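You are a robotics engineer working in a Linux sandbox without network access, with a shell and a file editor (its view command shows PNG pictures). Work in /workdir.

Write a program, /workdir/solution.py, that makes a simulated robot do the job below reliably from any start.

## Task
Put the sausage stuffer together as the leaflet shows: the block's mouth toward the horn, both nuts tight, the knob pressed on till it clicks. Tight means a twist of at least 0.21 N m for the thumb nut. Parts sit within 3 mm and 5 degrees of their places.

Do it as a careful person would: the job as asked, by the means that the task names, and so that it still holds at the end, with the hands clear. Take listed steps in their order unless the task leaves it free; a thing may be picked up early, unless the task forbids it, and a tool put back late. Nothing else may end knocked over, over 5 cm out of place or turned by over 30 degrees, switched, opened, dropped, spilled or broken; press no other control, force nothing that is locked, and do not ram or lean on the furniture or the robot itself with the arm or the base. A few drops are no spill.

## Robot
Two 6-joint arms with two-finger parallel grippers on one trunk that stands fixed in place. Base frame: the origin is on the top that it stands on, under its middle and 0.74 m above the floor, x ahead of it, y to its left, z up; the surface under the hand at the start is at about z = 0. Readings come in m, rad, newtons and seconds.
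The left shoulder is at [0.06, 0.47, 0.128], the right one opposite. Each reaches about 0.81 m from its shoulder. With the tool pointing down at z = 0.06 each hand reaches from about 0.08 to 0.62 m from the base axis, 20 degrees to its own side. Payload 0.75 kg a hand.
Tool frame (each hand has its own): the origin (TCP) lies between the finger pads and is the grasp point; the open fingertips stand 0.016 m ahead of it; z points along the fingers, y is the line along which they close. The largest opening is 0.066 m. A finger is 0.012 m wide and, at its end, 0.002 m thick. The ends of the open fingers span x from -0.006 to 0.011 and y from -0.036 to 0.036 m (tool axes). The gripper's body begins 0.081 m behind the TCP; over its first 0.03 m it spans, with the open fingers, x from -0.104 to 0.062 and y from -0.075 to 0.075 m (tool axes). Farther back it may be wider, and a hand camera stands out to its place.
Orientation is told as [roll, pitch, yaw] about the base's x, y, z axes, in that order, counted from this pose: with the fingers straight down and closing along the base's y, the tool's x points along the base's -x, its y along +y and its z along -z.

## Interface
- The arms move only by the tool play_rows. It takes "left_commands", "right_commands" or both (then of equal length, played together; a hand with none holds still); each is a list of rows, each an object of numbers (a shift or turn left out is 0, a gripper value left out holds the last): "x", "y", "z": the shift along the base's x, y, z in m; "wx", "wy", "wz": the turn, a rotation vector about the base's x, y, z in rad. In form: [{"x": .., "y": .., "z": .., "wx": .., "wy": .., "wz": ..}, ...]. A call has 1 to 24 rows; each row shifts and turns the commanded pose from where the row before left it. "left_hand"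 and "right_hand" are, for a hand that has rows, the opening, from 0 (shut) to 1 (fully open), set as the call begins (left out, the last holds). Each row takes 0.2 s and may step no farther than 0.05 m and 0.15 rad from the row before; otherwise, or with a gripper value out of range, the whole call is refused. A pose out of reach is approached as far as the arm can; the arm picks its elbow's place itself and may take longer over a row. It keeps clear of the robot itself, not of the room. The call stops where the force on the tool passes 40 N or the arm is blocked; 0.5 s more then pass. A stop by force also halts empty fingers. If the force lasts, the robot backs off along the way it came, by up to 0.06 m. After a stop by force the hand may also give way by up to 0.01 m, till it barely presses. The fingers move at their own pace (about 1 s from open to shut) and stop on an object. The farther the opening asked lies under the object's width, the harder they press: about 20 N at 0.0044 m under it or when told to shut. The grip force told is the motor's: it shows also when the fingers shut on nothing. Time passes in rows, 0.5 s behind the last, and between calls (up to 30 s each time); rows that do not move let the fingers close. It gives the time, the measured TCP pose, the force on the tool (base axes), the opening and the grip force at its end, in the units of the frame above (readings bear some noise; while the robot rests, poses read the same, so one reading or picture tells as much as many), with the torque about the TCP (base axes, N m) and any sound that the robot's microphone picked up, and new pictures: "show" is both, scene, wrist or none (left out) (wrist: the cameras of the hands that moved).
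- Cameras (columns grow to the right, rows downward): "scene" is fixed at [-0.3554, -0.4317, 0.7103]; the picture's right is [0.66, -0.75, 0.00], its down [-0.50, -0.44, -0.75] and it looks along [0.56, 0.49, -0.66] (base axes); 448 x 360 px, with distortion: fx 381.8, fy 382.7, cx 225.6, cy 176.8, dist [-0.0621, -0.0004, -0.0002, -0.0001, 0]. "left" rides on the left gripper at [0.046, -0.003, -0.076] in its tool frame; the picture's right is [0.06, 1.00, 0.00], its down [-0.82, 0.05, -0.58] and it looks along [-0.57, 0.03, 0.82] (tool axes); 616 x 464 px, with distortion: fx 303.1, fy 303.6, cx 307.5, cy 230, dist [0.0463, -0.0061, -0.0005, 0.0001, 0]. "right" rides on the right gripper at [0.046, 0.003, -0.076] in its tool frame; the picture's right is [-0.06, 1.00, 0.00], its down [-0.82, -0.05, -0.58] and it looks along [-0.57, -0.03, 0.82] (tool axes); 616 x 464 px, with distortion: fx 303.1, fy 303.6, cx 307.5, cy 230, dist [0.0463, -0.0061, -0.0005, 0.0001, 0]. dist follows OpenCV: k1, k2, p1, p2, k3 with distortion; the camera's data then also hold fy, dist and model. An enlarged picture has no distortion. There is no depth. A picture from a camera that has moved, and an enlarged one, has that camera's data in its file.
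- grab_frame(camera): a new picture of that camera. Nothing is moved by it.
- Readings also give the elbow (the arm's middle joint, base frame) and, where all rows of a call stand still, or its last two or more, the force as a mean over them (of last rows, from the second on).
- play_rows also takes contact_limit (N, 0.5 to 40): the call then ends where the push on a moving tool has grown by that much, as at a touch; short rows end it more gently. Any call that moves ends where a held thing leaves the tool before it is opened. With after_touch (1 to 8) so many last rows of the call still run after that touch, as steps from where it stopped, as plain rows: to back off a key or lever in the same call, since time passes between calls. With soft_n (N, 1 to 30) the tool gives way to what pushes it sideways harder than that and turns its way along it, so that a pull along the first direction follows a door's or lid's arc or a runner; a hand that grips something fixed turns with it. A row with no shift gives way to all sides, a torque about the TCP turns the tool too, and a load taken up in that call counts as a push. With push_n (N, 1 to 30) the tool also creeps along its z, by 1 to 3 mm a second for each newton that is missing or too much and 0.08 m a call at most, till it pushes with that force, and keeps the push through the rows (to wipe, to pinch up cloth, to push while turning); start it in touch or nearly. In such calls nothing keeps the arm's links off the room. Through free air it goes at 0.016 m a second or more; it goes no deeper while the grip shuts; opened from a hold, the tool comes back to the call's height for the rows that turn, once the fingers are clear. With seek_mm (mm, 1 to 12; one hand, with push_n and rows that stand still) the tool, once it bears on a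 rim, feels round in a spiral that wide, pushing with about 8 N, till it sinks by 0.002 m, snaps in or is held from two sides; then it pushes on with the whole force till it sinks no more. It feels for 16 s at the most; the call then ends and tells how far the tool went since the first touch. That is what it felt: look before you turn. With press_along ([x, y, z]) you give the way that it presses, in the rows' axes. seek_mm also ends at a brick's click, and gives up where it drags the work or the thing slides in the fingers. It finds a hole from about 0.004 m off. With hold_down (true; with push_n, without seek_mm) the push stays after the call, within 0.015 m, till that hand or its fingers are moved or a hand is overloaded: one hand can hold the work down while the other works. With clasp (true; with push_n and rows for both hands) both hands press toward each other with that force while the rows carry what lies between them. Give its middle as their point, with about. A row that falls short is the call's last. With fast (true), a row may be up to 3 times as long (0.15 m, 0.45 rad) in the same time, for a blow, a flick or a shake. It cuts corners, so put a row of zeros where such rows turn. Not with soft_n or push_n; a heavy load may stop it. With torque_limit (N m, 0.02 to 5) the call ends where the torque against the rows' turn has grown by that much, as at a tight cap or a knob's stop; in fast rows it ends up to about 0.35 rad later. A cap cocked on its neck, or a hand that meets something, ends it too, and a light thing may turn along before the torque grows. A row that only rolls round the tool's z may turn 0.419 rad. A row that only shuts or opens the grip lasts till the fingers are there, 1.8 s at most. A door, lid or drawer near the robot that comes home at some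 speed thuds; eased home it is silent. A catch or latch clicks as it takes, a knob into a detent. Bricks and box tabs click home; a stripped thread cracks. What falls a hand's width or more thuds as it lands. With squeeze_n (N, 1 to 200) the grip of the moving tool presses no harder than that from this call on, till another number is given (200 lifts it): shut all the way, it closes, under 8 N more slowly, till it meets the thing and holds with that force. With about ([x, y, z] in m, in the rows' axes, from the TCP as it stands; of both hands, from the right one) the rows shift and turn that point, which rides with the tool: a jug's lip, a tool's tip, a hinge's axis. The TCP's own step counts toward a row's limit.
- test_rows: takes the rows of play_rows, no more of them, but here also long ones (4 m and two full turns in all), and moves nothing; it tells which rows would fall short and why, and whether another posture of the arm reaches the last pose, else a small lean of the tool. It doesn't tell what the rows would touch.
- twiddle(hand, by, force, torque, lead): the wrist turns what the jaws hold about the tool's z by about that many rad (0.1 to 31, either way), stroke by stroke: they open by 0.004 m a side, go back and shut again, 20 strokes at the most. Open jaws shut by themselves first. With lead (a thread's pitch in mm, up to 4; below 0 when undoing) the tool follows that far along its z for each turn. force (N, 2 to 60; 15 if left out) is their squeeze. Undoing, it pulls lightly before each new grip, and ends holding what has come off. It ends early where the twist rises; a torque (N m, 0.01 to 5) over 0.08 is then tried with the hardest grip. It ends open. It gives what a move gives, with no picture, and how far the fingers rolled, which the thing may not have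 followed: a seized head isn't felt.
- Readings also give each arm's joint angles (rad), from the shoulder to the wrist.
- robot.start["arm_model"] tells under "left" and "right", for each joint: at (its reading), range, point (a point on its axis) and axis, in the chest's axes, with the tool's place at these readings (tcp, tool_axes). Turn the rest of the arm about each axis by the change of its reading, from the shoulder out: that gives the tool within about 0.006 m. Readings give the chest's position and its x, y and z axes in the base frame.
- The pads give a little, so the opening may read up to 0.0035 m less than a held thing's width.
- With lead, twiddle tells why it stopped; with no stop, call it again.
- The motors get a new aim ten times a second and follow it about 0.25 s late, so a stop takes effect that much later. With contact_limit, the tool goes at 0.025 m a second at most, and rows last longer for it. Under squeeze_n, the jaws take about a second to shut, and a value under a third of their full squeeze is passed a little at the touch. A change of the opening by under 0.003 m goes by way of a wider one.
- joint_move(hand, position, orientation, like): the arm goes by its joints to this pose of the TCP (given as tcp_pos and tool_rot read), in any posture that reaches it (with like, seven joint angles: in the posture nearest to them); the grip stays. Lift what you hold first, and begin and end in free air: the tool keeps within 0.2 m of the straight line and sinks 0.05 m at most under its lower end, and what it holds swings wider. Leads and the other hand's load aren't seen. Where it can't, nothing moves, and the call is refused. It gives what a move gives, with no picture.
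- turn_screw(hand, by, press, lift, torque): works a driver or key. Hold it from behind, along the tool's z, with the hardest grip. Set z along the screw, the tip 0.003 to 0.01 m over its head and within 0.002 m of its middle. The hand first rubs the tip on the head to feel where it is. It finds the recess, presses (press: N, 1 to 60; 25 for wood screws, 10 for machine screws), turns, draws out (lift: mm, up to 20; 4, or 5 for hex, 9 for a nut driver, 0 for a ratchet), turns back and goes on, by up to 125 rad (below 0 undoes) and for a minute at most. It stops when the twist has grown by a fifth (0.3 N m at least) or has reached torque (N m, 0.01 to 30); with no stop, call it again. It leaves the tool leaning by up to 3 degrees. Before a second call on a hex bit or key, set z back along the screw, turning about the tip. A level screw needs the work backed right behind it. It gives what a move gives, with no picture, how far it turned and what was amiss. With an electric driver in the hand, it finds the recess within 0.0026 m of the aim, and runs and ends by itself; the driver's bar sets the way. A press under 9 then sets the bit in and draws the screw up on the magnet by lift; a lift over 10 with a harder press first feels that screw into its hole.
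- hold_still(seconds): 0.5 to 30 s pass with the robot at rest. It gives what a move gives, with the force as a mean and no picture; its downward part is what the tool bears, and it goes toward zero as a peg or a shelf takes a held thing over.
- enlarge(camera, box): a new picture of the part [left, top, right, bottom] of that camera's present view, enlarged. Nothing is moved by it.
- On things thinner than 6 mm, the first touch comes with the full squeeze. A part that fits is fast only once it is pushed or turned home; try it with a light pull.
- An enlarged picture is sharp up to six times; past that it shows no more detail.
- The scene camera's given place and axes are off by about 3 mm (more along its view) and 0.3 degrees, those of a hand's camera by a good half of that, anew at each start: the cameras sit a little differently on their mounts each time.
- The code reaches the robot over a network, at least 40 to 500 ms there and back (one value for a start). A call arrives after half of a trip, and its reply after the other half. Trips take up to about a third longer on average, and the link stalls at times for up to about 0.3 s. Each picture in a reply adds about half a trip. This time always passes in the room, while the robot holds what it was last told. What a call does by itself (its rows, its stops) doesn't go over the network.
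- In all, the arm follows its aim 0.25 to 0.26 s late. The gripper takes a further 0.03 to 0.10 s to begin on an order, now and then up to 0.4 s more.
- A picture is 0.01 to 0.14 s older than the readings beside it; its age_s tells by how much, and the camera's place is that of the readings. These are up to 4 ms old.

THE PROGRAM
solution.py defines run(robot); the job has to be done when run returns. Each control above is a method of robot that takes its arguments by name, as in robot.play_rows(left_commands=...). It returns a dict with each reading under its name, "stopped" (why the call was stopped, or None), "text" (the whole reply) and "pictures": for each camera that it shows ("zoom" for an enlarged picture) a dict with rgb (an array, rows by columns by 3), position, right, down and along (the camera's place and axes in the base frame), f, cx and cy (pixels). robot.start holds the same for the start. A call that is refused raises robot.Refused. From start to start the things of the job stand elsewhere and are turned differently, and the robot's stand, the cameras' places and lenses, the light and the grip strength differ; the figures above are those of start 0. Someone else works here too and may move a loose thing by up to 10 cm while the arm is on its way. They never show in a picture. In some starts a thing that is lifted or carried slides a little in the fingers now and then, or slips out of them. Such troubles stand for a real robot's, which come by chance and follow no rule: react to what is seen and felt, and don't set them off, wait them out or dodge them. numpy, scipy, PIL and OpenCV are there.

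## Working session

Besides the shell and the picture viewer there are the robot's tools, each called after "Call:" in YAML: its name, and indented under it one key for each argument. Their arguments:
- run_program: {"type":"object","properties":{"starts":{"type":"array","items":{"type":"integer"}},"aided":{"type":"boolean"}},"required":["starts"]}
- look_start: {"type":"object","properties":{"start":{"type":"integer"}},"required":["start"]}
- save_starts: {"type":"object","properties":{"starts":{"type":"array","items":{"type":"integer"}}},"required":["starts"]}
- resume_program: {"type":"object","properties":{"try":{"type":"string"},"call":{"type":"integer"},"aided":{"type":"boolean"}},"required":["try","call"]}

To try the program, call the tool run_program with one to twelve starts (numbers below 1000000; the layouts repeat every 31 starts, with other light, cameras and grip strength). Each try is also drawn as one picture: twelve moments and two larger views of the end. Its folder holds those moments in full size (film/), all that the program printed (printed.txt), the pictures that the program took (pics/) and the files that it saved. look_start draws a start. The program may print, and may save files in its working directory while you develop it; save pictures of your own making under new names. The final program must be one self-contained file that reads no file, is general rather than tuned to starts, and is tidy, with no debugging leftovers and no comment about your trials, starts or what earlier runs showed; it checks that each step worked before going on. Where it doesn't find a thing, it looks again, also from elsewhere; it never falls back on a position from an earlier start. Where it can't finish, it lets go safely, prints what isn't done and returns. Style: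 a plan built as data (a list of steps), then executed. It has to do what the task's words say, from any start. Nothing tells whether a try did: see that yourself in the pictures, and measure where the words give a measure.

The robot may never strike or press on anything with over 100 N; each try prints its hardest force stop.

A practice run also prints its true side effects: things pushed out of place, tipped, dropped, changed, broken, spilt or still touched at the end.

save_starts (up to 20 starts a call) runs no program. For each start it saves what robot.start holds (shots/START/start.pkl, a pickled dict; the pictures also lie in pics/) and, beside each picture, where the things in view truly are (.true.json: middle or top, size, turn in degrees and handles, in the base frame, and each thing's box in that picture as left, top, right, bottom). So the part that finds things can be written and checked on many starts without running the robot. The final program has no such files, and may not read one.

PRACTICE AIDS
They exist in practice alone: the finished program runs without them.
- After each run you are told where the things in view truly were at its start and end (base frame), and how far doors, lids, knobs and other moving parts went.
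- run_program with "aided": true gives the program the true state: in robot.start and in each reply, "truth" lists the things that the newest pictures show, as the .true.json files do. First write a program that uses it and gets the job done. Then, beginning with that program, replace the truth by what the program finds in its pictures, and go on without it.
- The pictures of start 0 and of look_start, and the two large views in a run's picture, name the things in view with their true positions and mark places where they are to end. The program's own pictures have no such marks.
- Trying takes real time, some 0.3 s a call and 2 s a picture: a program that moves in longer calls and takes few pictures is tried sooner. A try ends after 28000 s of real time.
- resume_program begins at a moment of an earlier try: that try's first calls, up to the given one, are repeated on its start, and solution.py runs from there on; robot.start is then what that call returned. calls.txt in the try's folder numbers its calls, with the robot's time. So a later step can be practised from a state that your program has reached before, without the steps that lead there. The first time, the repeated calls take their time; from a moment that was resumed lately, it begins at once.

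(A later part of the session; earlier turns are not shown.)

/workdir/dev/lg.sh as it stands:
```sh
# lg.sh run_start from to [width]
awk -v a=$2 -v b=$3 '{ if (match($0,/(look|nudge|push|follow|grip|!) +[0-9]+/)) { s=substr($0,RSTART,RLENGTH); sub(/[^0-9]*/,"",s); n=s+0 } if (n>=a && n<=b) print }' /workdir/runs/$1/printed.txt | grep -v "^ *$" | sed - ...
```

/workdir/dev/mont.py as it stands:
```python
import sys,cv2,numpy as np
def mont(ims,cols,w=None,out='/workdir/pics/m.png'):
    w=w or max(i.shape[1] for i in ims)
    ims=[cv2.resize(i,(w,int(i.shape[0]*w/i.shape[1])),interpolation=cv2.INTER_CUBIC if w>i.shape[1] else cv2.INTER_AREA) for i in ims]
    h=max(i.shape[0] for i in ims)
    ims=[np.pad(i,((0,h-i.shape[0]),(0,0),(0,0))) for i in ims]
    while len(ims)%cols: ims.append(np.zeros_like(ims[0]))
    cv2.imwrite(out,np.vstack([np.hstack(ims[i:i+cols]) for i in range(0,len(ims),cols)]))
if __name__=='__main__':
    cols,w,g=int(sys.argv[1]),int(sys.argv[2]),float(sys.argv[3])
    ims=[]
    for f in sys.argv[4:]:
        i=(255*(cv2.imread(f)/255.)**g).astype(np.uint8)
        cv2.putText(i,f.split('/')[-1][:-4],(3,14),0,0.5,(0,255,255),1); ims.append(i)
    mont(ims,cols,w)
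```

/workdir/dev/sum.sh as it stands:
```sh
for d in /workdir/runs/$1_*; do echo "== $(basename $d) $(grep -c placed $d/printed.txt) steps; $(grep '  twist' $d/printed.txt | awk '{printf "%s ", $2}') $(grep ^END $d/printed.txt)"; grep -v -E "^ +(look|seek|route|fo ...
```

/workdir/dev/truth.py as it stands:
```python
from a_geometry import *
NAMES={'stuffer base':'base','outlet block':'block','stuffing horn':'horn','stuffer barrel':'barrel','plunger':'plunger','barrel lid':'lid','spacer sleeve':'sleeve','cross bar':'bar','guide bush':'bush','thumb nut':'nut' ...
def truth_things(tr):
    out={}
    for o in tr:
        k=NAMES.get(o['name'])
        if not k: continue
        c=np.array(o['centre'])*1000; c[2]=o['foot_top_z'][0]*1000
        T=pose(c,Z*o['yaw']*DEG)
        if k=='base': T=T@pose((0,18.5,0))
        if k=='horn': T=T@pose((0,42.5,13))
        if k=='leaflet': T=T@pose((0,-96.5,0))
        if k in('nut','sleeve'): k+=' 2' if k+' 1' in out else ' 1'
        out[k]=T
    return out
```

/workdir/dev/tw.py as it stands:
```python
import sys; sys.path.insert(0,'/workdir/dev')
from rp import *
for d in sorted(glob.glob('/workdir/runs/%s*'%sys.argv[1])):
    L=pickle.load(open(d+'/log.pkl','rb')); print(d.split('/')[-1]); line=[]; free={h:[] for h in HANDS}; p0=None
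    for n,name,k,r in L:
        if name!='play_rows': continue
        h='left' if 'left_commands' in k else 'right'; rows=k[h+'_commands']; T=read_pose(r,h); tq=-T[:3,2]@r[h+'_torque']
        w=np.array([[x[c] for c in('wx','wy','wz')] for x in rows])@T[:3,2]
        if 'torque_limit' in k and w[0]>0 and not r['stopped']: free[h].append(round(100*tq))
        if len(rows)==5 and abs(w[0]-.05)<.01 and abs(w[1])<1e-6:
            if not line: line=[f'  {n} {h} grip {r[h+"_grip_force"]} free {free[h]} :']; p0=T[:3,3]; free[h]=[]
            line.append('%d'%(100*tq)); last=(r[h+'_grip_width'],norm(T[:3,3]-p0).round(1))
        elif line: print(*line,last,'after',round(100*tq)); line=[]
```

```bash
cd /workdir && bash dev/sum.sh 027 200 12 2>&1 | head -150
```

```text
== 027_start128 14 steps; 0.33 0.37  END t 967.1 cpu 250
== 027_start163 0 steps;  END t 128.9 cpu 55
survey table: the base is not to be seen
survey table: the base is not to be seen
survey table: the base is not to be seen
survey table: the base is not to be seen
survey table: the base is not to be seen
survey table: the base is not to be seen
FAILED 56 Trouble('gave up')
== 027_start195 14 steps; 0.42 0.39  END t 1180.3 cpu 252
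press knob: the knob is no longer where it was
== 027_start227 14 steps; 0.41 0.41  END t 946.8 cpu 243
== 027_start259 14 steps; 0.38 0.38  END t 1036.1 cpu 241
== 027_start292 14 steps; 0.38 0.41  END t 1160.8 cpu 243
== 027_start324 14 steps; 0.39 0.39  END t 918.2 cpu 247
== 027_start356 14 steps; 0.4 0.38  END t 944.0 cpu 250
== 027_start390 14 steps; 0.4 0.4  END t 946.6 cpu 244
== 027_start62 14 steps; 0.39 0.39  END t 896.7 cpu 241
== 027_start63 14 steps; 0.41 0.39  END t 1052.4 cpu 252
== 027_start96 14 steps; 0.39 0.39  END t 1025.5 cpu 286
      ! 136 play_rows ['stopped in row 9 (left hand): the held thing left the tool; the commanded pose is now the measured one'] 
fit barrel: the barrel has slipped out of the fingers
    identify True barrel [-0.0 0.0 1.0 126.0 283.5 11.1]
```

```bash
cd /workdir && bash dev/lg.sh 027_start163 0 60 220; python3 dev/tw.py 027
```

```text
STEP -1 survey table
route left 37 gap -2.2 to [260.0 258.5 300.0]
follow 2 err [1.2 0.1 -2.8 0.5 -0.1 0.1] w 66.1
route right 8 gap 22.0 to [260.0 -258.5 300.0]
follow 3 err [0.5 0.4 -1.3 -0.3 0.3 0.1] w 66.1
route left 14 gap 22.0 to [160.0 258.5 300.0]
follow 5 err [0.5 -0.1 -1.7 0.3 0.2 -0.2] w 66.1
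route right 14 gap 22.0 to [160.0 -258.5 300.0]
follow 6 err [0.3 0.5 -1.1 0.1 0.1 0.1] w 66.1
route left 14 gap 22.0 to [60.0 258.5 300.0]
follow 8 err [0.2 -0.1 -2.5 0.2 -0.0 -0.2] w 66.1
route right 14 gap 22.0 to [60.0 -258.5 300.0]
follow 9 err [-0.1 -0.4 -0.5 0.2 -0.1 0.2] w 66.1
survey table: the base is not to be seen
route left 26 gap 22.0 to [260.0 258.5 300.0]
follow 11 err [-0.7 -0.3 -2.1 0.4 0.3 -0.1] w 66.1
route right 26 gap 22.0 to [260.0 -258.5 300.0]
follow 12 err [0.7 0.2 -1.0 0.1 0.3 -0.1] w 66.1
route left 13 gap 22.0 to [160.0 258.5 300.0]
follow 14 err [0.9 0.2 -1.9 0.1 0.2 -0.1] w 66.1
route right 14 gap 22.0 to [160.0 -258.5 300.0]
follow 15 err [0.2 -0.1 -1.1 -0.1 0.1 0.0] w 66.1
route left 14 gap 22.0 to [60.0 258.5 300.0]
follow 17 err [-0.1 0.3 -2.8 0.3 0.1 -0.1] w 66.1
route right 14 gap 22.0 to [60.0 -258.5 300.0]
follow 18 err [0.2 -0.5 -0.5 -0.0 -0.0 0.0] w 66.1
survey table: the base is not to be seen
route left 26 gap 22.0 to [260.0 258.5 300.0]
follow 20 err [-0.0 -1.0 -2.6 0.4 0.3 -0.1] w 66.1
route right 26 gap 22.0 to [260.0 -258.5 300.0]
follow 21 err [-0.5 0.1 -0.7 -0.1 0.2 0.0] w 66.1
route left 14 gap 22.0 to [160.0 258.5 300.0]
follow 23 err [1.0 -0.0 -2.2 0.2 0.2 -0.1] w 66.1
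route right 13 gap 22.0 to [160.0 -258.5 300.0]
follow 24 err [0.9 -0.4 -0.9 0.2 0.0 0.0] w 66.1
route left 14 gap 22.0 to [60.0 258.5 300.0]
follow 26 err [1.4 0.6 -2.2 0.1 0.1 -0.2] w 66.1
route right 14 gap 22.0 to [60.0 -258.5 300.0]
follow 27 err [-0.2 -0.9 -0.5 -0.3 0.0 -0.2] w 66.1
survey table: the base is not to be seen
route left 26 gap 22.0 to [260.0 258.5 300.0]
follow 29 err [-0.3 0.2 -2.5 0.3 0.1 -0.0] w 66.1
route right 26 gap 22.0 to [260.0 -258.5 300.0]
follow 30 err [-0.2 0.9 -1.3 -0.2 0.1 0.2] w 66.1
route left 13 gap 22.0 to [160.0 258.5 300.0]
follow 32 err [0.8 -0.4 -2.7 0.4 0.2 -0.0] w 66.1
route right 14 gap 22.0 to [160.0 -258.5 300.0]
follow 33 err [0.1 -0.6 -0.7 0.2 -0.1 0.1] w 66.1
route left 14 gap 22.0 to [60.0 258.5 300.0]
follow 35 err [1.0 -0.4 -1.5 0.3 0.1 -0.0] w 66.1
route right 14 gap 22.0 to [60.0 -258.5 300.0]
follow 36 err [0.7 0.1 -0.7 -0.3 0.2 -0.1] w 66.1
survey table: the base is not to be seen
route left 26 gap 22.0 to [260.0 258.5 300.0]
follow 38 err [0.5 -0.9 -2.1 0.4 0.3 -0.0] w 66.1
route right 26 gap 22.0 to [260.0 -258.5 300.0]
follow 39 err [-0.6 0.0 -1.6 -0.1 0.1 -0.2] w 66.1
route left 14 gap 22.0 to [160.0 258.5 300.0]
follow 41 err [-0.4 0.2 -1.8 0.2 0.2 -0.0] w 66.1
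route right 13 gap 22.0 to [160.0 -258.5 300.0]
follow 42 err [-0.1 0.9 -0.7 0.1 0.1 -0.1] w 66.1
route left 14 gap 22.0 to [60.0 258.5 300.0]
follow 44 err [1.3 -0.1 -1.9 0.2 0.1 -0.1] w 66.1
route right 14 gap 22.0 to [60.0 -258.5 300.0]
follow 45 err [1.1 0.6 -0.5 0.2 -0.0 0.0] w 66.1
survey table: the base is not to be seen
route left 26 gap 22.0 to [260.0 258.5 300.0]
follow 47 err [0.4 -0.3 -3.5 0.3 0.1 -0.2] w 66.1
route right 26 gap 22.0 to [260.0 -258.5 300.0]
follow 48 err [1.2 0.6 -1.5 0.1 0.3 -0.1] w 66.1
route left 14 gap 22.0 to [160.0 258.5 300.0]
follow 50 err [-0.5 -0.1 -2.3 0.4 0.2 -0.0] w 66.1
route right 14 gap 22.0 to [160.0 -258.5 300.0]
follow 51 err [0.2 -0.1 -0.9 -0.0 0.0 0.1] w 66.1
route left 14 gap 22.0 to [60.0 258.5 300.0]
follow 53 err [-0.2 -1.1 -2.2 0.2 0.1 0.1] w 66.1
route right 14 gap 22.0 to [60.0 -258.5 300.0]
follow 54 err [0.8 0.0 -0.7 -0.1 0.2 -0.2] w 66.1
survey table: the base is not to be seen
route left 20 gap 22.0 to [210.0 258.5 300.0]
follow 55 err [0.4 0.1 -2.7 0.6 0.2 0.1] w 66.1
route right 20 gap 22.0 to [210.0 -258.5 300.0]
follow 56 err [0.3 0.7 -0.0 -0.4 0.3 0.0] w 66.1
FAILED 56 Trouble('gave up')
END t 128.9
027_start128
  500 right grip 20.2 free [4, 0, 3, 6, 6, 6, 5, 5, 25] : 18 21 26 31 29 33 32 33 30 13 (0.0306, np.float64(2.5)) after -7
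  645 left grip 19.7 free [3, 3, 1, 0, 6, 2, 4, 5] : 12 18 26 27 32 36 36 35 36 36 31 31 (0.0309, np.float64(1.8)) after 4
027_start163
027_start195
  494 right grip 33.4 free [4, 3, 7, 3, 3, 6, 4, 0] : 27 33 33 38 44 (0.0294, np.float64(0.1)) after -10
  634 left grip 33.2 free [6, 2, 6, 5, 4, 2, -1] : 23 20 21 29 29 35 42 (0.0294, np.float64(0.4)) after -9
027_start227
  472 right grip 33.5 free [5, 7, -2, 1, 5, 6, 4, 7] : 29 31 38 43 (0.0303, np.float64(0.1)) after -1
  608 left grip 33.2 free [1, 1, 5, 2, 7, 7, 6, 3] : 34 33 39 43 (0.0299, np.float64(0.0)) after 4
027_start259
  486 right grip 32.9 free [8, 2, 0, 1, 3, 6, 8, 5] : 32 35 40 (0.0304, np.float64(0.1)) after -10
  623 left grip 32.6 free [1, 4, 6, 3, 4, 3, 1, 8] : 29 34 40 (0.0297, np.float64(0.1)) after -3
027_start292
  473 right grip 22.1 free [2, 2, 2, 3, 3, 3, 6, 3] : 28 28 25 22 18 2 8 11 20 28 37 38 (0.0297, np.float64(0.9)) after -4
  615 left grip 22.4 free [7, 3, 4, 2, 2, 4, 6, 0] : 13 19 20 28 32 33 39 43 (0.0297, np.float64(0.3)) after -6
027_start324
  486 right grip 29.3 free [0, 5, 1, 4, 2, 9, 4, 5] : 24 13 5 20 27 30 37 39 (0.0294, np.float64(0.1)) after -10
  627 left grip 28.7 free [6, 5, 1, 1, 6, 6, 5] : 9 27 15 19 19 24 33 33 37 40 (0.0297, np.float64(0.5)) after 3
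027_start356
  526 right grip 24.6 free [4, 2, 3, 6, 4, 5, 7, 5, 4] : 14 22 24 23 33 34 37 42 (0.0296, np.float64(0.4)) after -7
  665 left grip 24.8 free [2, 4, 6, 4, 10, 6, 2] : 19 15 17 24 19 25 30 32 33 41 (0.0296, np.float64(1.0)) after 3
027_start390
  475 right grip 25.0 free [1, 7, 10, 2, 5, 2, -1] : 27 38 42 (0.0303, np.float64(0.1)) after 0
  606 left grip 24.9 free [8, 5, 6, 8, 1, 3, 3] : 22 31 31 39 39 (0.0303, np.float64(0.9)) after 3
027_start62
  471 right grip 33.3 free [5, 1, 2, 6, 2, 2, 3, 3] : 31 34 39 39 (0.0302, np.float64(0.1)) after -6
  613 left grip 32.3 free [1, 3, 4, 1, 1, 5, 2, 7] : 28 34 34 43 (0.0303, np.float64(0.3)) after -14
027_start63
  472 right grip 33.0 free [7, 2, 8, 2, 1, 3, 6, 6] : 16 26 9 19 25 29 31 34 36 45 (0.0294, np.float64(0.3)) after -3
  616 left grip 32.7 free [3, 2, 3, 4, 1, 6, 5, 6] : 6 11 24 26 28 32 34 42 (0.0294, np.float64(0.4)) after -7
027_start96
  527 right grip 32.8 free [6, 6, 3, 4, 4, 4, 7, 6] : 15 21 28 33 35 43 (0.0296, np.float64(0.2)) after -2
  666 left grip 33.8 free [3, 4, 2, 5, 4, 5, 4] : 26 31 34 36 40 (0.0296, np.float64(0.5)) after -9
```

```bash
cd /workdir && cat src/j_cell.py
```

```text
from i_arm import *
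# ---------------------------------------------------------------------------------------------
# Looking about
# ---------------------------------------------------------------------------------------------

# Azimuth, slope and roll of a hand's camera, in degrees.
TOP_VIEWS = ((170, 25, -100), (90, 5, -130), (0, 20, -100), (-90, 30, 0), (90, 30, 0), (0, 20, 100))
SIDE_VIEWS = ((0, 40, 0), (110, 35, -60), (-110, 35, 60), (180, 30, -100), (55, 40, 0), (-55, 40, 0))


class Cell:
    """The robot, its arms and cameras, and what it knows of the table."""

    def __init__(self, robot):
        self.robot, self.world = robot, World(robot.start)
        self.arms = {hand: Arm(robot, self.world, hand) for hand in HANDS}
        self.lenses = {camera: Picture(camera, data) for camera, data in robot.start['pictures'].items()}
        self.watching = None

    def shoot(self, camera, point=None, half=65):
        """A new picture; with a point, enlarged to show about half mm above and below it."""
        if point is None:
            data = self.robot.grab_frame(camera=camera)['pictures'][camera]
        else:
            lens, local = self.lenses[camera], apply(inverse(self.world.camera(camera)), point)
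            size = lens.size * np.clip(2 * half * lens.focal[1] / max(local[2], 1) / lens.size[1], 1 / 6, .9)
            corner = np.clip(lens.project(local) - size / 2, 0, lens.size - size)
            box = np.r_[corner, corner + size].astype(int).tolist()
            data = self.robot.enlarge(camera=camera, box=box)['pictures']['zoom']
        picture = Picture(camera, data)
        self.world.admit(picture)
        return picture

    def outward(self, hand, point):
        return bearing(point - self.world.chains[hand].shoulder)

    def view(self, hand, target, distance, azimuth, slope, roll):
        """Aim a hand's camera; the angles are in degrees, with azimuth 0 away from its shoulder."""
        side = self.world.chains[hand].side
        T = Room(self.world, hand, FULLY_OPEN).viewpoint(
            target, distance, self.outward(hand, target) + side * azimuth * DEG, slope * DEG, side * roll * DEG)
        self.watching = None
        self.arms[hand].travel(T, FULLY_OPEN)
        if not self.arms[hand].aim_known:
            self.arms[hand].reset_aim()

    def try_view(self, *view):
        try:
            self.view(*view)
        except NoRoom:
            return False
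        return True

    def park(self, hand, ahead=150):
        self.watching = None
        self.arms[hand].travel(pose(self.world.chains[hand].shoulder * [1, .55, 0] + (ahead, 0, 300)) @ DOWN)

    def locate_base(self):
        """Find the base, and the leaflet as an obstacle, with the scene camera."""
        world = self.world
        for attempt in range(3):
            picture = self.shoot('scene')
            found = {kind: candidates(world, picture, kind, np.eye(4), 260 * X, 260)
                     for kind in ('base', 'leaflet') if kind == 'base' or kind not in world.things}
            if all(poses and poses[0][0] > .53 for poses in found.values()):
                for kind, poses in found.items():
                    world.put(kind, poses[0][1], spread(4, .3, .1, 2), camera='scene')
                return
            world.floor = HIGH
            for hand in HANDS:
                self.park(hand, 200 - 100 * attempt)
        raise Trouble('the base is not to be seen')

    def check_base(self):
        """Make sure of where the base stands, as it may have been pushed."""
        world = self.world
        for doubt in (0, 4, 2):
            picture = self.shoot('scene', apply(world.pose('base'), 90 * Z), 140)
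            before = world.x.copy(), world.P.copy()
            if doubt:
                world.seek([picture], 'base', spread(doubt, .1, .05, doubt / 2), world.pose('base')[:3, 3])
            world.observe([picture])
            fit = picture.fits.get('base', Fit())
            if fit.share > .6 or fit.size < 40:
                return
            world.x, world.P = before
            if doubt == 4:
                self.locate_base()
        raise Trouble('the base is not where it was')

    def calibrate(self, hand):
        """Learn an arm's errors by looking at the base with the wrist turned in several ways."""
        world, good = self.world, 0
        for azimuth, slope, roll in ((0, 25, -100), (0, 20, 0), (0, 25, 100), (30, 35, 50), (-30, 35, -50)):
            self.view(hand, apply(world.pose('base'), 40 * Z), 320, azimuth, slope, roll)
            self.check_base()
            picture = self.shoot(hand)
            before = world.x.copy(), world.P.copy()
            world.orient(picture, hand)
            world.orient(picture, 'base')
            world.observe([picture])
            if min(share_of([picture], [name]) for name in ('base', hand)) > .55:
                good += 1
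            else:
                world.x, world.P = before
            if good == 3:
                return
        raise Trouble(f'the {hand} hand does not see the base')

    def weigh(self, picture, name, T, sigma):
        """How well a thing near the pose T fits a picture, and its best pose. Nothing is learnt."""
        world = self.world
        world.put(name, T, np.zeros(6), camera=picture.camera)
        before = world.x.copy(), world.P.copy()
        world.seek([picture], name, sigma, self.world.middle(name))
        world.align([picture], [[name]])
        result = picture.fits.pop(name, Fit()), world.pose(name)
        world.x, world.P = before
        del world.things[name]
        return result

    def close_views(self, hand, shape, T):
        """Enlarged pictures of a shape at pose T: from where the hand is, then from other sides."""
        middle, half = apply(T, shape.middle), norm(shape.skin - shape.middle).max() + 15
        for view in (None, *SIDE_VIEWS):
            if not view or self.try_view(hand, middle, 280, *view):
                yield self.shoot(hand, middle, half)

    def identify(self, hand, name, T, fallen):
        """Check a guess from as many sides as it takes to tell which way round the thing lies, and
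        from two at least if it has fallen."""
        world, kind = self.world, kind_of(name)
        shape, sigma = SHAPES[kind], spread(3, 5, 5, 5) if fallen else spread(2, .5, .4, 3)
        pictures, guesses = self.close_views(hand, shape, T), lookalikes(kind, T, fallen)
        evidence, sightings = np.zeros(len(guesses)), 0
        for picture in pictures:
            fits, guesses = map(np.array, zip(*(self.weigh(picture, name, guess, sigma) for guess in guesses)))
            evidence += 2 * (fits[:, 0] - .3) * fits[:, 1]
            best, (share, size) = guesses[evidence.argmax()], fits[evidence.argmax()]
            shown, rivals = share > .55 and size > 30, evidence > evidence.max() - max(8, .06 * size)
            guesses, evidence, sightings = guesses[rivals], evidence[rivals], sightings + shown
            if not sightings or share < .3 and size > 60:
                break
            if shown and sightings > fallen and min(guesses[:, :3, :3] @ shape.axis @ best[:3, :3] @ shape.axis) > .7:
                world.put(name, best, sigma, camera=hand)
                world.observe([picture])
                return kind != 'block' or self.find_mouth(itertools.chain([picture], pictures))
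        return False

    def find_mouth(self, pictures):
        """Look at the block till one side shows the mouth or three show none; tells whether so."""
        world, turns = self.world, turned(Z, np.arange(4) * np.pi / 2)
        for picture in pictures:
            world.seek([picture], 'block', spread(1, 1, .5, 1), world.middle('block'))
            world.observe([picture])
            signs = np.array([mouth_sign(world, picture, T) for T in world.pose('block') @ turns])
            turns = turns[signs == signs.max(initial=0)]
            if len(turns) == 1:
                world.put('block', world.pose('block') @ turns[0], np.zeros(6))
                return True
        del world.things['block']
        return False

    def guesses(self, picture, name, centre, fallen):
        """Where a thing may be in a picture, away from the known things, the likeliest first."""
        def free(T):
            return all(np.mean(shape.distance(apply(inverse(U) @ T, SHAPES[kind].skin)) < -3 - 7 * fallen) < .03
                       and shape.distance(apply(inverse(U) @ T, SHAPES[kind].middle[None]))[0] > 1.5
                       for _, shape, U in self.world.bodies() + [(None, TRUNK, np.eye(4))])

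        kind = kind_of(name)
        found = sum((candidates(self.world, picture, kind, rest, centre, 220) for rest in rests(kind, fallen)), [])
        return [T for score, T in sorted(found, key=lambda item: -item[0]) if score > .45 and free(T)][:3]

    def check_loose(self, picture, poor):
        """Count as missing the loose things whose outline is longer and fits worse than a poor fit."""
        self.world.observe([picture])
        for name, thing in list(self.world.things.items()):
            fit = picture.fits.get(name, Fit())
            if name != 'base' and not thing.parent and fit.size > poor.size and fit.share < poor.share:
                self.world.lose(name)

    def scan(self, hand, centre, view, names, fallen):
        """Look down on a part of the table for some missing things."""
        picture = None
        for name in names:
            if picture is None or norm(self.arms[hand].pose[:3, 3] - place) > 5:
                if not self.try_view(hand, np.r_[centre[:2], 30], 300, *view):
                    return
                picture = self.shoot(hand)
                self.check_loose(picture, Fit(.3, 50))
                place = self.arms[hand].pose[:3, 3]
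            if any(self.identify(hand, name, T, fallen) for T in self.guesses(picture, name, centre, fallen)):
                del self.world.missing[name]

    def nearest(self, point):
        return min(HANDS, key=lambda hand: norm(point - self.world.chains[hand].shoulder))

    def side(self, hand):
        """The middle of the table between the base and an arm."""
        return (self.world.pose('base')[:3, 3] + self.world.chains[hand].shoulder) / 2

    def find(self):
        """Look for the missing things, first where they were last, from ever more sides, and
        also elsewhere. The hands keep high until all are found."""
        self.world.floor = HIGH
        for attempt, view in enumerate(2 * TOP_VIEWS):
            for hand in HANDS:
                names = [name for name, place in self.world.missing.items()
                         if self.nearest(place) == hand or attempt >= len(TOP_VIEWS)]
                if names:
                    centre = np.mean([self.world.missing[name] for name in names], axis=0)
                    centre = centre if attempt < len(TOP_VIEWS) else self.side(hand)
                    self.scan(hand, centre, view, names, attempt >= 2 or bool(self.world.fallen & set(names)))
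        if self.world.missing:
            raise Trouble('not to be seen: ' + ', '.join(self.world.missing))
        self.world.floor = BOARD
```

```bash
cd /workdir && cat src/g_search.py; ls; ls -d */*027_start163* ; ls runs 2>/dev/null | tail -3
```

```text
from f_world import *
# ---------------------------------------------------------------------------------------------
# Finding things whose place is unknown
# ---------------------------------------------------------------------------------------------


class Look(NamedTuple):
    """For a kind of thing: the height of its frame as laid out, its paint, points on top that show
    the paint, and by how many degrees about x it may be tipped where it lies after a fall."""
    height: float
    paint: str
    spots: list
    falls: tuple = (0, 90)


LOOKS = dict(
    base=Look(0, 'red', [(x, y, 16) for x in (-75, -40, 40, 75) for y in (-28, 42)] + [(0, -55, 16), (0, -70, 16)]),
    block=Look(BOARD, 'white', [(x, y, 34) for x in (-18, 0, 18) for y in (-18, 18)]),
    horn=Look(27, 'steel', [(x, y, 7) for x in (-4, 4) for y in (-3, -22, -42, -62, -82)], (4, -90)),
    barrel=Look(BOARD, 'steel', circle(22, 99)),
    plunger=Look(BOARD, 'white', circle(26, 20), (0, 100)),
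    lid=Look(BOARD, 'black', circle(30, 10) + circle(11, 25, 4), (0, 180)),
    sleeve=Look(BOARD, 'black', circle(6.5, 60, 4) + [(0, 0, z) for z in (10, 25, 40)]),
    bar=Look(18, 'red', [(x, y, 12) for x in (-72, -45, -20, 20, 45, 72) for y in (-10, 10)]),
    bush=Look(BOARD, 'brass', circle(11, 22), (0, 65, 90, 180)),
    nut=Look(BOARD, 'black', circle(11, 18), (0, 25, 90)),
    knob=Look(BOARD, 'brown', circle(15, 37) + [(0, 0, 41)], (0, 80, 180)),
    leaflet=Look(0, 'white', [(x, .5 * s, .866 * s) for x in (-203, 203) for s in (20, 150, 280)]
                 + [(x, 3, 5) for x in (-100, 0, 100)]))


def lowest(shape, T):
    return apply(T, shape.skin)[..., 2].min(-1)


def rests(kind, fallen):
    """The poses in which a kind of thing may rest over the origin, but for a turn about z."""
    tipped = [turned(X, angle * DEG) for angle in LOOKS[kind].falls]
    if fallen:
        return [lifted(T, PLATE / 2 - lowest(SHAPES[kind], T)) for T in tipped]
    return [pose(LOOKS[kind].height * Z)]


def flipped(shape, T, turn=np.pi * X):
    return T @ pose(shape.middle, turn) @ pose(-shape.middle)


def equivalents(kind, T):
    """Some poses that describe the very same thing as T."""
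    if kind == 'horn':
        return T @ turned(Y, np.array([0, 20, -20]) * DEG)
    return [T, flipped(SHAPES[kind], T)] if kind == 'sleeve' and T[2, 2] < .9 else [T]


def lookalikes(kind, T, fallen):
    """The poses that give about the same outline as T."""
    if kind == 'block':
        turns = Rotation.create_group('O' if fallen else 'C4').as_rotvec()
    elif kind == 'horn':
        turns = [0 * Z, np.pi * Z]
    else:
        turns = [0 * X, np.pi * X][:1 + (fallen and kind not in ('sleeve', 'bar', 'plunger'))]
    return flipped(SHAPES[kind], T, turns)


def paint_map(picture, paint):
    """How much each pixel looks like a paint, 0 to 1, judged against the wood around it."""
    log = np.log(cv2.GaussianBlur(picture.rgb, (0, 0), 1.2) + 4)
    bright, red, yellow = log[..., 0], log[..., 0] - log[..., 1], log[..., 1] - log[..., 2]
    lit = bright > np.median(bright) - .2
    sure = lit & (yellow > np.percentile(yellow[lit], 60))
    bright, red, yellow = (a - np.median(a[sure]) for a in (bright, red, yellow))
    wood = np.float32((bright > -.5) & (np.abs(red - .7 * yellow) < .17) & (np.abs(red + yellow) < .45))
    around = functools.partial(cv2.blur, ksize=(91, 91))
    bright, red, yellow = (a - around(a * wood) / (around(wood) + .02) for a in (bright, red, yellow))
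    margins = dict(red=[(red - .7 * yellow - .2) / .1],
                   white=[(-red - yellow - .2) / .1, (bright + .35) / .1],
                   steel=[(-red - yellow - .15) / .1],
                   black=[(-bright - .3) / .15, (-red - yellow - .05) / .1],
                   brass=[(yellow - .1) / .1],
                   brown=[(-bright - .05) / .1, (red + .12) / .06, (.5 - red + yellow) / .1])[paint]
    return np.clip(.5 + .5 * np.min(margins, axis=0), 0, 1)


def mouth_sign(world, picture, T):
    """For a block at pose T: 1 if a picture shows its dark mouth, -1 if a plain side there, else 0."""
    C = world.camera(picture.camera)
    points = apply(T, [(x, -23, 18) for x in (-16, -4, 0, 4, 16)])
    pixels = picture.project(apply(inverse(C), points))
    facing = T[:3, 1] @ unit(points[2] - C[:3, 3])
    hidden = any(shape.hides(apply(inverse(U), C[:3, 3]), apply(inverse(U), points), -1).any()
                 for name, shape, U in world.screens(picture.camera) + world.bodies() if name != 'block')
    if hidden or facing < .04 or not picture.inside(pixels).all():
        return 0
    shade = picture.colours(pixels[None])[0].sum(1)
    ratio = shade[1:-1].max() / shade[[0, -1]].min()
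    return int(ratio < .6) - int(ratio > .8 and facing > .18)


def free_view(world, picture):
    """Which pixels neither the robot nor a known part hides."""
    C, step = world.camera(picture.camera), 4
    col, row = np.meshgrid(*(np.arange(step / 2, size, step) for size in picture.size))
    flat = (np.c_[col.ravel(), row.ravel()] - picture.centre) / picture.focal
    flat /= 1 + picture.bend[0] * dot(flat, flat)[:, None]
    far = apply(C, 1500 * np.c_[flat, np.ones(len(flat))])
    hidden = np.zeros(len(far), bool)
    for _, shape, T in world.screens(picture.camera) + world.bodies(set(world.things) - {'base', 'leaflet'}):
        hidden |= shape.hides(apply(inverse(T), C[:3, 3]), apply(inverse(T), far), -1.5)
    return cv2.resize(hidden.reshape(col.shape).astype(np.uint8), tuple(picture.size)) == 0


def candidates(world, picture, kind, rest, centre, extent, count=5):
    """The best-matching poses of a kind of thing resting within extent of centre, with scores."""
    shape, (_, paint, spots, _) = SHAPES[kind], LOOKS[kind]
    turning = shape.period if abs(rest[2, 2]) > .99 else 2 * np.pi
    if rest[2, 2] < .9:
        spots = spots + .4 * (shape.skin.mean(0) - spots)
    C = world.camera(picture.camera)
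    to_camera, free, painted = inverse(C), free_view(world, picture), paint_map(picture, paint)
    middle = apply(rest, shape.samples[:, :3]).mean(0) * [1, 1, 0]
    rest = pose(-middle) @ rest
    radius = np.linalg.norm(apply(rest, shape.samples[:, :3])[:, :2], axis=1).max()
    pixel_size = np.linalg.norm(C[:3, 3] - [*centre[:2], 40]) / picture.focal[0]

    def at(place):
        return pose((place[0], place[1], 0), place[2] * Z) @ rest

    def lookup(image, pixels):
        col, row = np.moveaxis(np.clip(pixels + .5, 0, picture.size - 1).astype(int), -1, 0)
        return image[row, col] * picture.inside(pixels)

    def share(points, shifts):
        pixels = picture.project(apply(to_camera, points + shifts[:, None]))
        shown = lookup(free, pixels)
        return (lookup(painted, pixels) * shown).sum(1) / np.maximum(shown.sum(1), .7 * len(points))

    def colour(place, shifts):
        around = np.add(circle(radius + 12, BOARD, 12), [*place[:2], 0])
        return share(apply(at(place), spots), shifts) * (1 - .8 * share(around, shifts) ** 2)

    def scores(place, shifts, blur, samples):
        body = [(kind, shape, at(place))]
        seen = world.outline(picture, body, body, clip=False).thinned(samples)
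        pixels = picture.project(apply(to_camera, seen.point + shifts[:, None]))
        shown = lookup(free, pixels)
        edges = (picture.agreement(pixels, seen.normal, seen.tone, blur) * shown).sum(1)
        edges /= np.maximum(shown.sum(1), .7 * shown.shape[1])
        return (.2 + .8 * edges) * (.2 + .8 * colour(place, shifts))

    def grid(step, half):
        x, y = np.meshgrid(*[np.arange(-half, half + 1) * step] * 2)
        return np.c_[x.ravel(), y.ravel(), np.zeros(x.size)]

    def distinct(scored):
        picked = []
        for score, place in sorted(scored, key=lambda item: -item[0]):
            if len(picked) < count and all(norm((place - other)[:2]) > 3 * step
                                           or abs(wrap(place[2] - other[2], turning or 1)) > .6
                                           for _, other in picked):
                picked.append((score, place))
        return picked

    blur = float(np.clip(round(radius / pixel_size / 12), 2, 8))
    step = 1.3 * blur * pixel_size
    turn_step = 1.5 * step / radius
    tile, found = grid(step, 10), []
    for yaw in np.arange(0, turning or 1e-9, turn_step):
        for corner in grid(21 * step, int(extent / (21 * step) + .5)):
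            place = np.r_[centre[:2], yaw] + corner
            shifts = tile[colour(place, tile) > .45]
            if len(shifts):
                score = scores(place, shifts, blur, 60)
                found += [(score[i], place + shifts[i]) for i in np.argsort(-score)[:12]]
    results = []
    for _, place in distinct(found):
        for fine, sharp in ((.5, blur), (.25, max(1., blur / 2)), (.12, max(1., blur / 4))):
            shifts = grid(fine * step, 3)
            turns = np.arange(-2, 3) * fine * turn_step if turning else [0]
            score = np.array([scores(place + turn * Z, shifts, sharp, 150) for turn in turns])
            i, j = np.unravel_index(score.argmax(), score.shape)
            place = place + turns[i] * Z + shifts[j]
        results.append((float(score.max()), place))
    return [(score, at(place)) for score, place in distinct(results)]
dev
pics
runs
shots
solution.py
src
src_old0
src_old1
src_old2
src_old3
start0
runs/027_start163
027_start62
027_start63
027_start96
```

```bash
cd /workdir && ls runs/027_start163 runs/027_start163/pics | head -80; cat dev/rp.py; cat dev/gs.py
```

```text
runs/027_start163:
calls.txt
film
film.png
log.pkl
pics
printed.txt
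solution.py

runs/027_start163/pics:
000_left.json
000_left.png
000_right.json
000_right.png
000_scene.json
000_scene.png
001_scene.json
001_scene.png
005_scene.json
005_scene.png
009_scene.json
009_scene.png
013_scene.json
013_scene.png
017_scene.json
017_scene.png
021_scene.json
021_scene.png
025_scene.json
025_scene.png
029_scene.json
029_scene.png
033_scene.json
033_scene.png
037_scene.json
037_scene.png
041_scene.json
041_scene.png
045_scene.json
045_scene.png
049_scene.json
049_scene.png
053_scene.json
053_scene.png
057_scene.json
057_scene.png
061_scene.json
061_scene.png
065_scene.json
065_scene.png
069_scene.json
069_scene.png
import sys,os; sys.path[:0]=['/workdir/src','/workdir/dev']
os.environ['OMP_NUM_THREADS']=os.environ['OPENBLAS_NUM_THREADS']='1'
import glob,pickle,json,time,copy
exec('from %s import *'%os.path.basename(sorted(glob.glob('/workdir/src/*.py'))[-1])[:-3])
from truth import truth_things
np.set_printoptions(linewidth=200,suppress=True,formatter={'float':lambda v:'%.1f'%v})
D6=np.array([1,1,1,1/DEG,1/DEG,1/DEG])
def blank(cls,d):
    o=cls.__new__(cls); o.__dict__.update(d); return o
def thaw(world):
    w=blank(World,dict(world)); w.chains={h:blank(Chain,c) for h,c in w.chains.items()}
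    w.things={n:blank(Thing,dict(t,shape=SHAPES[t['kind']])) for n,t in w.things.items()}; return w
def unpack(d):
    p=blank(Picture,d); p.rgb=cv2.imdecode(p.png,1).astype(np.float32); p.fields={}; p.fits={}; return p
def rundir(run): return sorted(glob.glob(f'/workdir/runs/{run}*'))[0]
def load(run,n):
    f=n if isinstance(n,str) and '/' in n else rundir(run)+'/look%s.pkl'%(n if isinstance(n,str) else '%04d'%n)
    w,pics,a,k,tr=pickle.load(open(f,'rb')); return thaw(w),[unpack(p) for p in pics],a,tr
def start_truth(s): return truth_things(json.load(open(f'/workdir/shots/{s}/pics/000_scene.true.json'))['things'])
def overlay(w,pic,gamma=.75,z=1):
    im=(255*(pic.rgb[:,:,::-1]/255)**gamma).astype(np.uint8).copy(); h=pic.camera
    im=cv2.resize(im,None,fx=z,fy=z,interpolation=cv2.INTER_CUBIC)
    seen=w.outline(pic,w.bodies()+w.fingers('left')+w.fingers('right'),w.screens(h)+w.bodies())
    for u in seen.pixel: cv2.circle(im,tuple(np.round(((u+.5)*z-.5)*16).astype(int)),10,(0,255,0),-1,cv2.LINE_AA,4)
    return im
def show(ims,cols=2,width=616):
    ims=[cv2.resize(i,(width,int(width*.753))) for i in ims]
    while len(ims)%cols: ims.append(0*ims[0])
    cv2.imwrite('/workdir/pics/m.png',np.vstack([np.hstack(ims[i:i+cols]) for i in range(0,len(ims),cols)]))
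def fits(pics): return ' '.join('%s %s'%(n,','.join('%d/%d'%(100*p.fits[n].share,p.fits[n].size) if n in p.fits else '-' for p in pics)) for n in dict.fromkeys(n for p in pics for n in p.fits))
def homes_of(run):
    w=thaw(pickle.load(open(rundir(run)+'/cp00.pkl','rb'))[3]); return {n:T for n,_,T in w.bodies()}
from rp import *
for d in sorted(sum((glob.glob('/workdir/runs/%s_*'%r) for r in sys.argv[1:]),[])):
    cp=pickle.load(open(d+'/cp00.pkl','rb')); W=thaw(cp[3]); out=[]
    for f in sorted(glob.glob(d+'/look00??.pkl')):
        n=int(f[-8:-4])
        if n>=cp[1]: break
        w,pics,a,tr=load('',f); h=pics[0].camera
        names=[k for k in w.missing if h in HANDS and (w.missing[k][1]>0)==(h=='left')]
        if len(names) in (4,8) and (len(names)==4)==(h=='left') and not os.path.exists(f[:-4]+'s.pkl'):
            w.observe(pics); c=blank(Cell,dict(world=w))
            for k in names:
                g=c.guesses(pics[0],k,w.missing[k],False); sh=SHAPES[kind_of(k)]
                sc=candidates(w,pics[0],kind_of(k),rests(kind_of(k),False)[0],w.missing[k],220)
                e=[min(norm(apply(T,sh.middle)-W.middle(o)) for o in W.things if kind_of(o)==kind_of(k)) for T in g]
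                out.append('%s:%s(%d)'%(k[:3],''.join('Y' if x<12 else 'n' for x in e),100*max([s for s,T in sc if g and np.allclose(T,g[0])],default=0)))
                w.put(k,g[0] if e and e[0]<12 else W.pose(k),np.zeros(6),camera=h)
    print(d[-11:],*out,flush=True)
```

```bash
cd /workdir && rm -f pics/m.png && python3 dev/mont.py 2 700 1 runs/027_start163/pics/001_scene.png runs/027_start163/pics/009_scene.png; cat runs/027_start163/pics/009_scene.json; cat src/d_picture.py; sed -n 1,80p src/f_world.py
```

```text
{"position": [-0.7378, -0.779, 1.2768], "right": [0.6732, -0.7394, 0.0], "down": [-0.5221, -0.4754, -0.7081], "along": [0.5236, 0.4767, -0.7061], "f": 454.7, "cx": 225.6, "cy": 176.8, "fy": 455.7, "dist": [-0.0621, -0.0004, -0.0002, -0.0001, 0], "model": "radial", "age_s": 0.039}from b_shape import *
# ---------------------------------------------------------------------------------------------
# Pictures
# ---------------------------------------------------------------------------------------------


class Picture:
    """A camera picture with its lens model and the measurements made in it."""

    def __init__(self, camera, data):
        self.camera = camera
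        self.rgb = data['rgb'].astype(np.float32)
        self.size = np.array(self.rgb.shape[1::-1])
        self.focal = np.array([data['f'], data.get('fy', data['f'])])
        self.centre = np.array([data['cx'], data['cy']])
        self.bend = np.array(data.get('dist', [0, 0]))[:2]
        axes = np.array([data['right'], data['down'], data['along']]).T
        self.told = pose(1000 * np.array(data['position']), Rotation.from_matrix(axes).as_rotvec())
        self.floor = .2 * float(np.percentile(self.rgb[::4, ::4], 75))
        self.fields, self.fits = {}, {}

    def project(self, points):
        """Pixels of points given in the camera's frame."""
        flat = points[..., :2] / np.maximum(points[..., 2:], 5)
        square = np.minimum(dot(flat, flat), 3)[..., None]
        return self.centre + self.focal * flat * (1 + square * (self.bend[0] + square * self.bend[1]))

    def inside(self, pixels, margin=3):
        return np.all((pixels > margin) & (pixels < self.size - 1 - margin), axis=-1)

    def colours(self, pixels):
        return cv2.remap(self.rgb, pixels.astype(np.float32), None, cv2.INTER_LINEAR,
                         borderMode=cv2.BORDER_REPLICATE)

    def slope(self):
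        log = np.log(cv2.GaussianBlur(self.rgb, (0, 0), 1.) + self.floor)
        return (cv2.Sobel(log, -1, 1, 0) + 1j * cv2.Sobel(log, -1, 0, 1)) / 8

    def field(self, tone, blur):
        """Blurred edge directions as complex numbers; for ANY with doubled angle."""
        if tone not in self.fields:
            if tone == ANY:
                field = dot(self.slope, self.slope) / (dot(self.slope, self.slope.conj()) + .04 ** 2)
            else:
                slope = -self.slope @ TONES[tone]
                field = slope * np.abs(slope) / (np.abs(slope) ** 2 + .025 ** 2)
            self.fields[tone] = np.dstack([field.real, field.imag]).astype(np.float32)
        if (tone, blur) not in self.fields:
            parts = cv2.GaussianBlur(self.fields[tone], (0, 0), blur) * np.float32(np.hypot(1, blur / 2))
            self.fields[tone, blur] = parts.view(np.complex64)[..., 0]
        return self.fields[tone, blur]

    def agreement(self, pixels, normals, tones, blur):
        """How well the picture's edges agree with outline samples (last axis), about -1 to 1."""
        col, row = np.moveaxis(np.clip(pixels + .5, 0, self.size - 1).astype(int), -1, 0)
        way = normals[..., 0] - 1j * normals[..., 1]
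        score = np.zeros(col.shape, np.float32)
        for tone in np.unique(tones):
            own = tones == tone
            seen = self.field(tone, blur)[row[..., own], col[..., own]]
            score[..., own] = (seen * way[..., own] ** (2 if tone == ANY else 1)).real
        return np.minimum(score, 1) * self.inside(pixels)

    def edges(self, pixels, normals, tones, reach, count=4):
        """Offsets and strengths of the best edges within reach along each sample's normal."""
        half = int(np.ceil(reach.max())) + 3
        steps = np.arange(-half, half + 1)
        line = pixels[:, None] + steps[:, None] * normals[:, None]
        across = (normals[:, ::-1] * [1, -1])[:, None]
        profile = np.mean([self.colours(line + s * across) for s in (-1.5, -.5, .5, 1.5)], axis=0)
        slope = -gaussian_filter1d(profile, .9, axis=1, order=1)
        level = gaussian_filter1d(profile, 1.5, axis=1) + self.floor
        mix = TONES[tones][:, None] / level

        def response(shift):
            """Edge response next to each place, judged by the colours at that place."""
            near = np.roll(slope, -shift, axis=1)
            plain = np.linalg.norm(near / level, axis=2) * .6
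            return np.where(tones[:, None] == ANY, plain, np.maximum(dot(near, mix), .15 * plain))

        before, here, after = response(-1), response(0), response(1)
        peak = (here > before) & (here >= after) & (np.abs(steps) <= reach[:, None] + .5)
        strength = np.where(peak, here ** 2 / (here ** 2 + .035 ** 2), 0)
        offset = steps + np.clip(.5 * (after - before) / (2 * here - before - after + 1e-9), -1, 1)
        rank = strength * np.exp(-.5 * (steps / reach[:, None]) ** 2)
        best = np.argsort(-rank, axis=1)[:, :count]
        return np.take_along_axis(offset, best, 1), np.take_along_axis(strength, best, 1)
from c_parts import *
from d_picture import *
from e_chain import *
# ---------------------------------------------------------------------------------------------
# What is known: one Kalman filter over the cameras, the arms' errors and the things' poses
# ---------------------------------------------------------------------------------------------

HANDS = ('left', 'right')
OTHER = dict(left='right', right='left')


def spread(flat, up, tilt, yaw):
    """Standard deviations of a pose, from mm and degrees."""
    return np.array([flat, flat, up, tilt * DEG, tilt * DEG, yaw * DEG])


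def small_pose(values):
    return pose(values[..., :3], values[..., 3:])


def narrow(judge, count):
    """Random search, from coarse to fine, for six numbers of about unit size; gives their score too."""
    rng, best = np.random.default_rng(0), np.zeros((1, 6))
    for scale, share, keep in ((1, 1, 60), (.25, .5, 30), (.1, .3, 10), (.04, .15, 5), (.015, .1, 1)):
        draws = best[rng.integers(len(best), size=int(share * count))]
        draws = draws + scale * rng.uniform(.3, 1.4, (len(draws), 1)) * rng.normal(size=draws.shape)
        draws[:len(best)], draws[-1] = best, 0
        score = judge(draws, scale) - .003 * dot(draws, draws)
        best = draws[np.argsort(-score)[:keep]]
    return best[0], float(score.max())


class Fit(NamedTuple):
    """The share of a thing's outline that lies on edges, and the number of samples along it."""
    share: float = 0.
    size: float = 0.


def share_of(pictures, names, unseen=0.):
    """The mean fit of some things in some pictures; unseen stands in where there is little to see."""
    fits = np.array([Fit(unseen, 3)] + [picture.fits.get(name, Fit()) for picture in pictures for name in names])
    return np.average(fits[:, 0], weights=np.minimum(fits[:, 1], 60))


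class Thing:
    def __init__(self, name):
        self.name, self.kind = name, kind_of(name)
        self.shape = SHAPES[self.kind]
        self.parent, self.anchor, self.least_width = None, np.eye(4), 0.


class Outline:
    """The visible edge samples of some bodies in one picture, as parallel arrays."""

    def __init__(self, **columns):
        self.__dict__ = columns

    def __getitem__(self, which):
        return Outline(**{key: column[which] for key, column in vars(self).items()})

    def __len__(self):
        return len(self.owner)

    def thinned(self, count):
        """At most count samples, evenly spread over the outline's length in the picture."""
        marks = (np.arange(count) + .5) / count * self.weight.sum()
        return self[np.unique(np.searchsorted(np.cumsum(self.weight), marks))] if len(self) else self


class World:
    ARM_ERRORS = dict(offset=[.05, .03, .03, .07, .05, .06], gain=[.005] * 6,
                      sag=[0, .002, .004, .002, .004, 0], foot=spread(5, 4, .5, .5),
                      mount=spread(1.5, 2.8, .17, .17), play=[.0008, .0007, .0008, .0015, .0015, .002])

    def __init__(self, start):
        self.x, self.P, self.slots, self.things = np.zeros(0), np.zeros((0, 0)), {}, {}
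        self.reset('scene', np.array([4, 4, 8, .006, .006, .006]))
        self.chains = {hand: Chain(start, hand) for hand in HANDS}
        self.scene = Picture('scene', start['pictures']['scene']).told
        self.mounts, self.q, self.width, self.seen_at = {}, {}, {}, {}
```

View /workdir/pics/m.png

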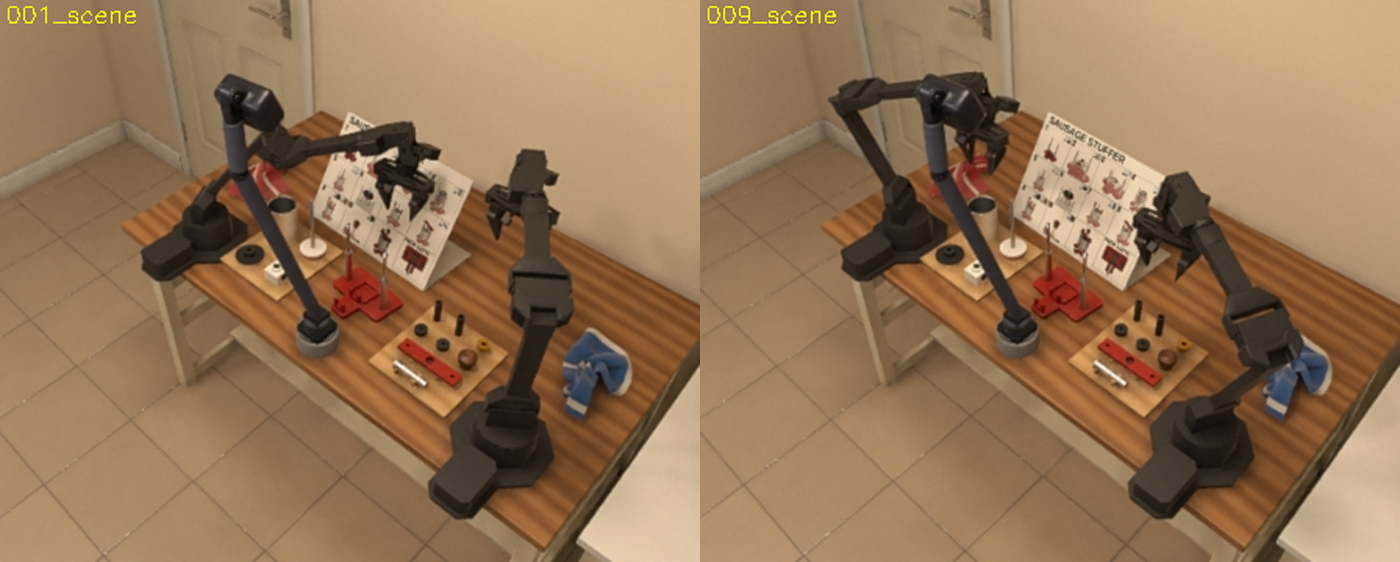

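Call:
save_starts:
  starts: [163]

```text
shots/163: start.pkl, pics/000_scene.true.json, pics/000_right.true.json, pics/000_left.true.json
```

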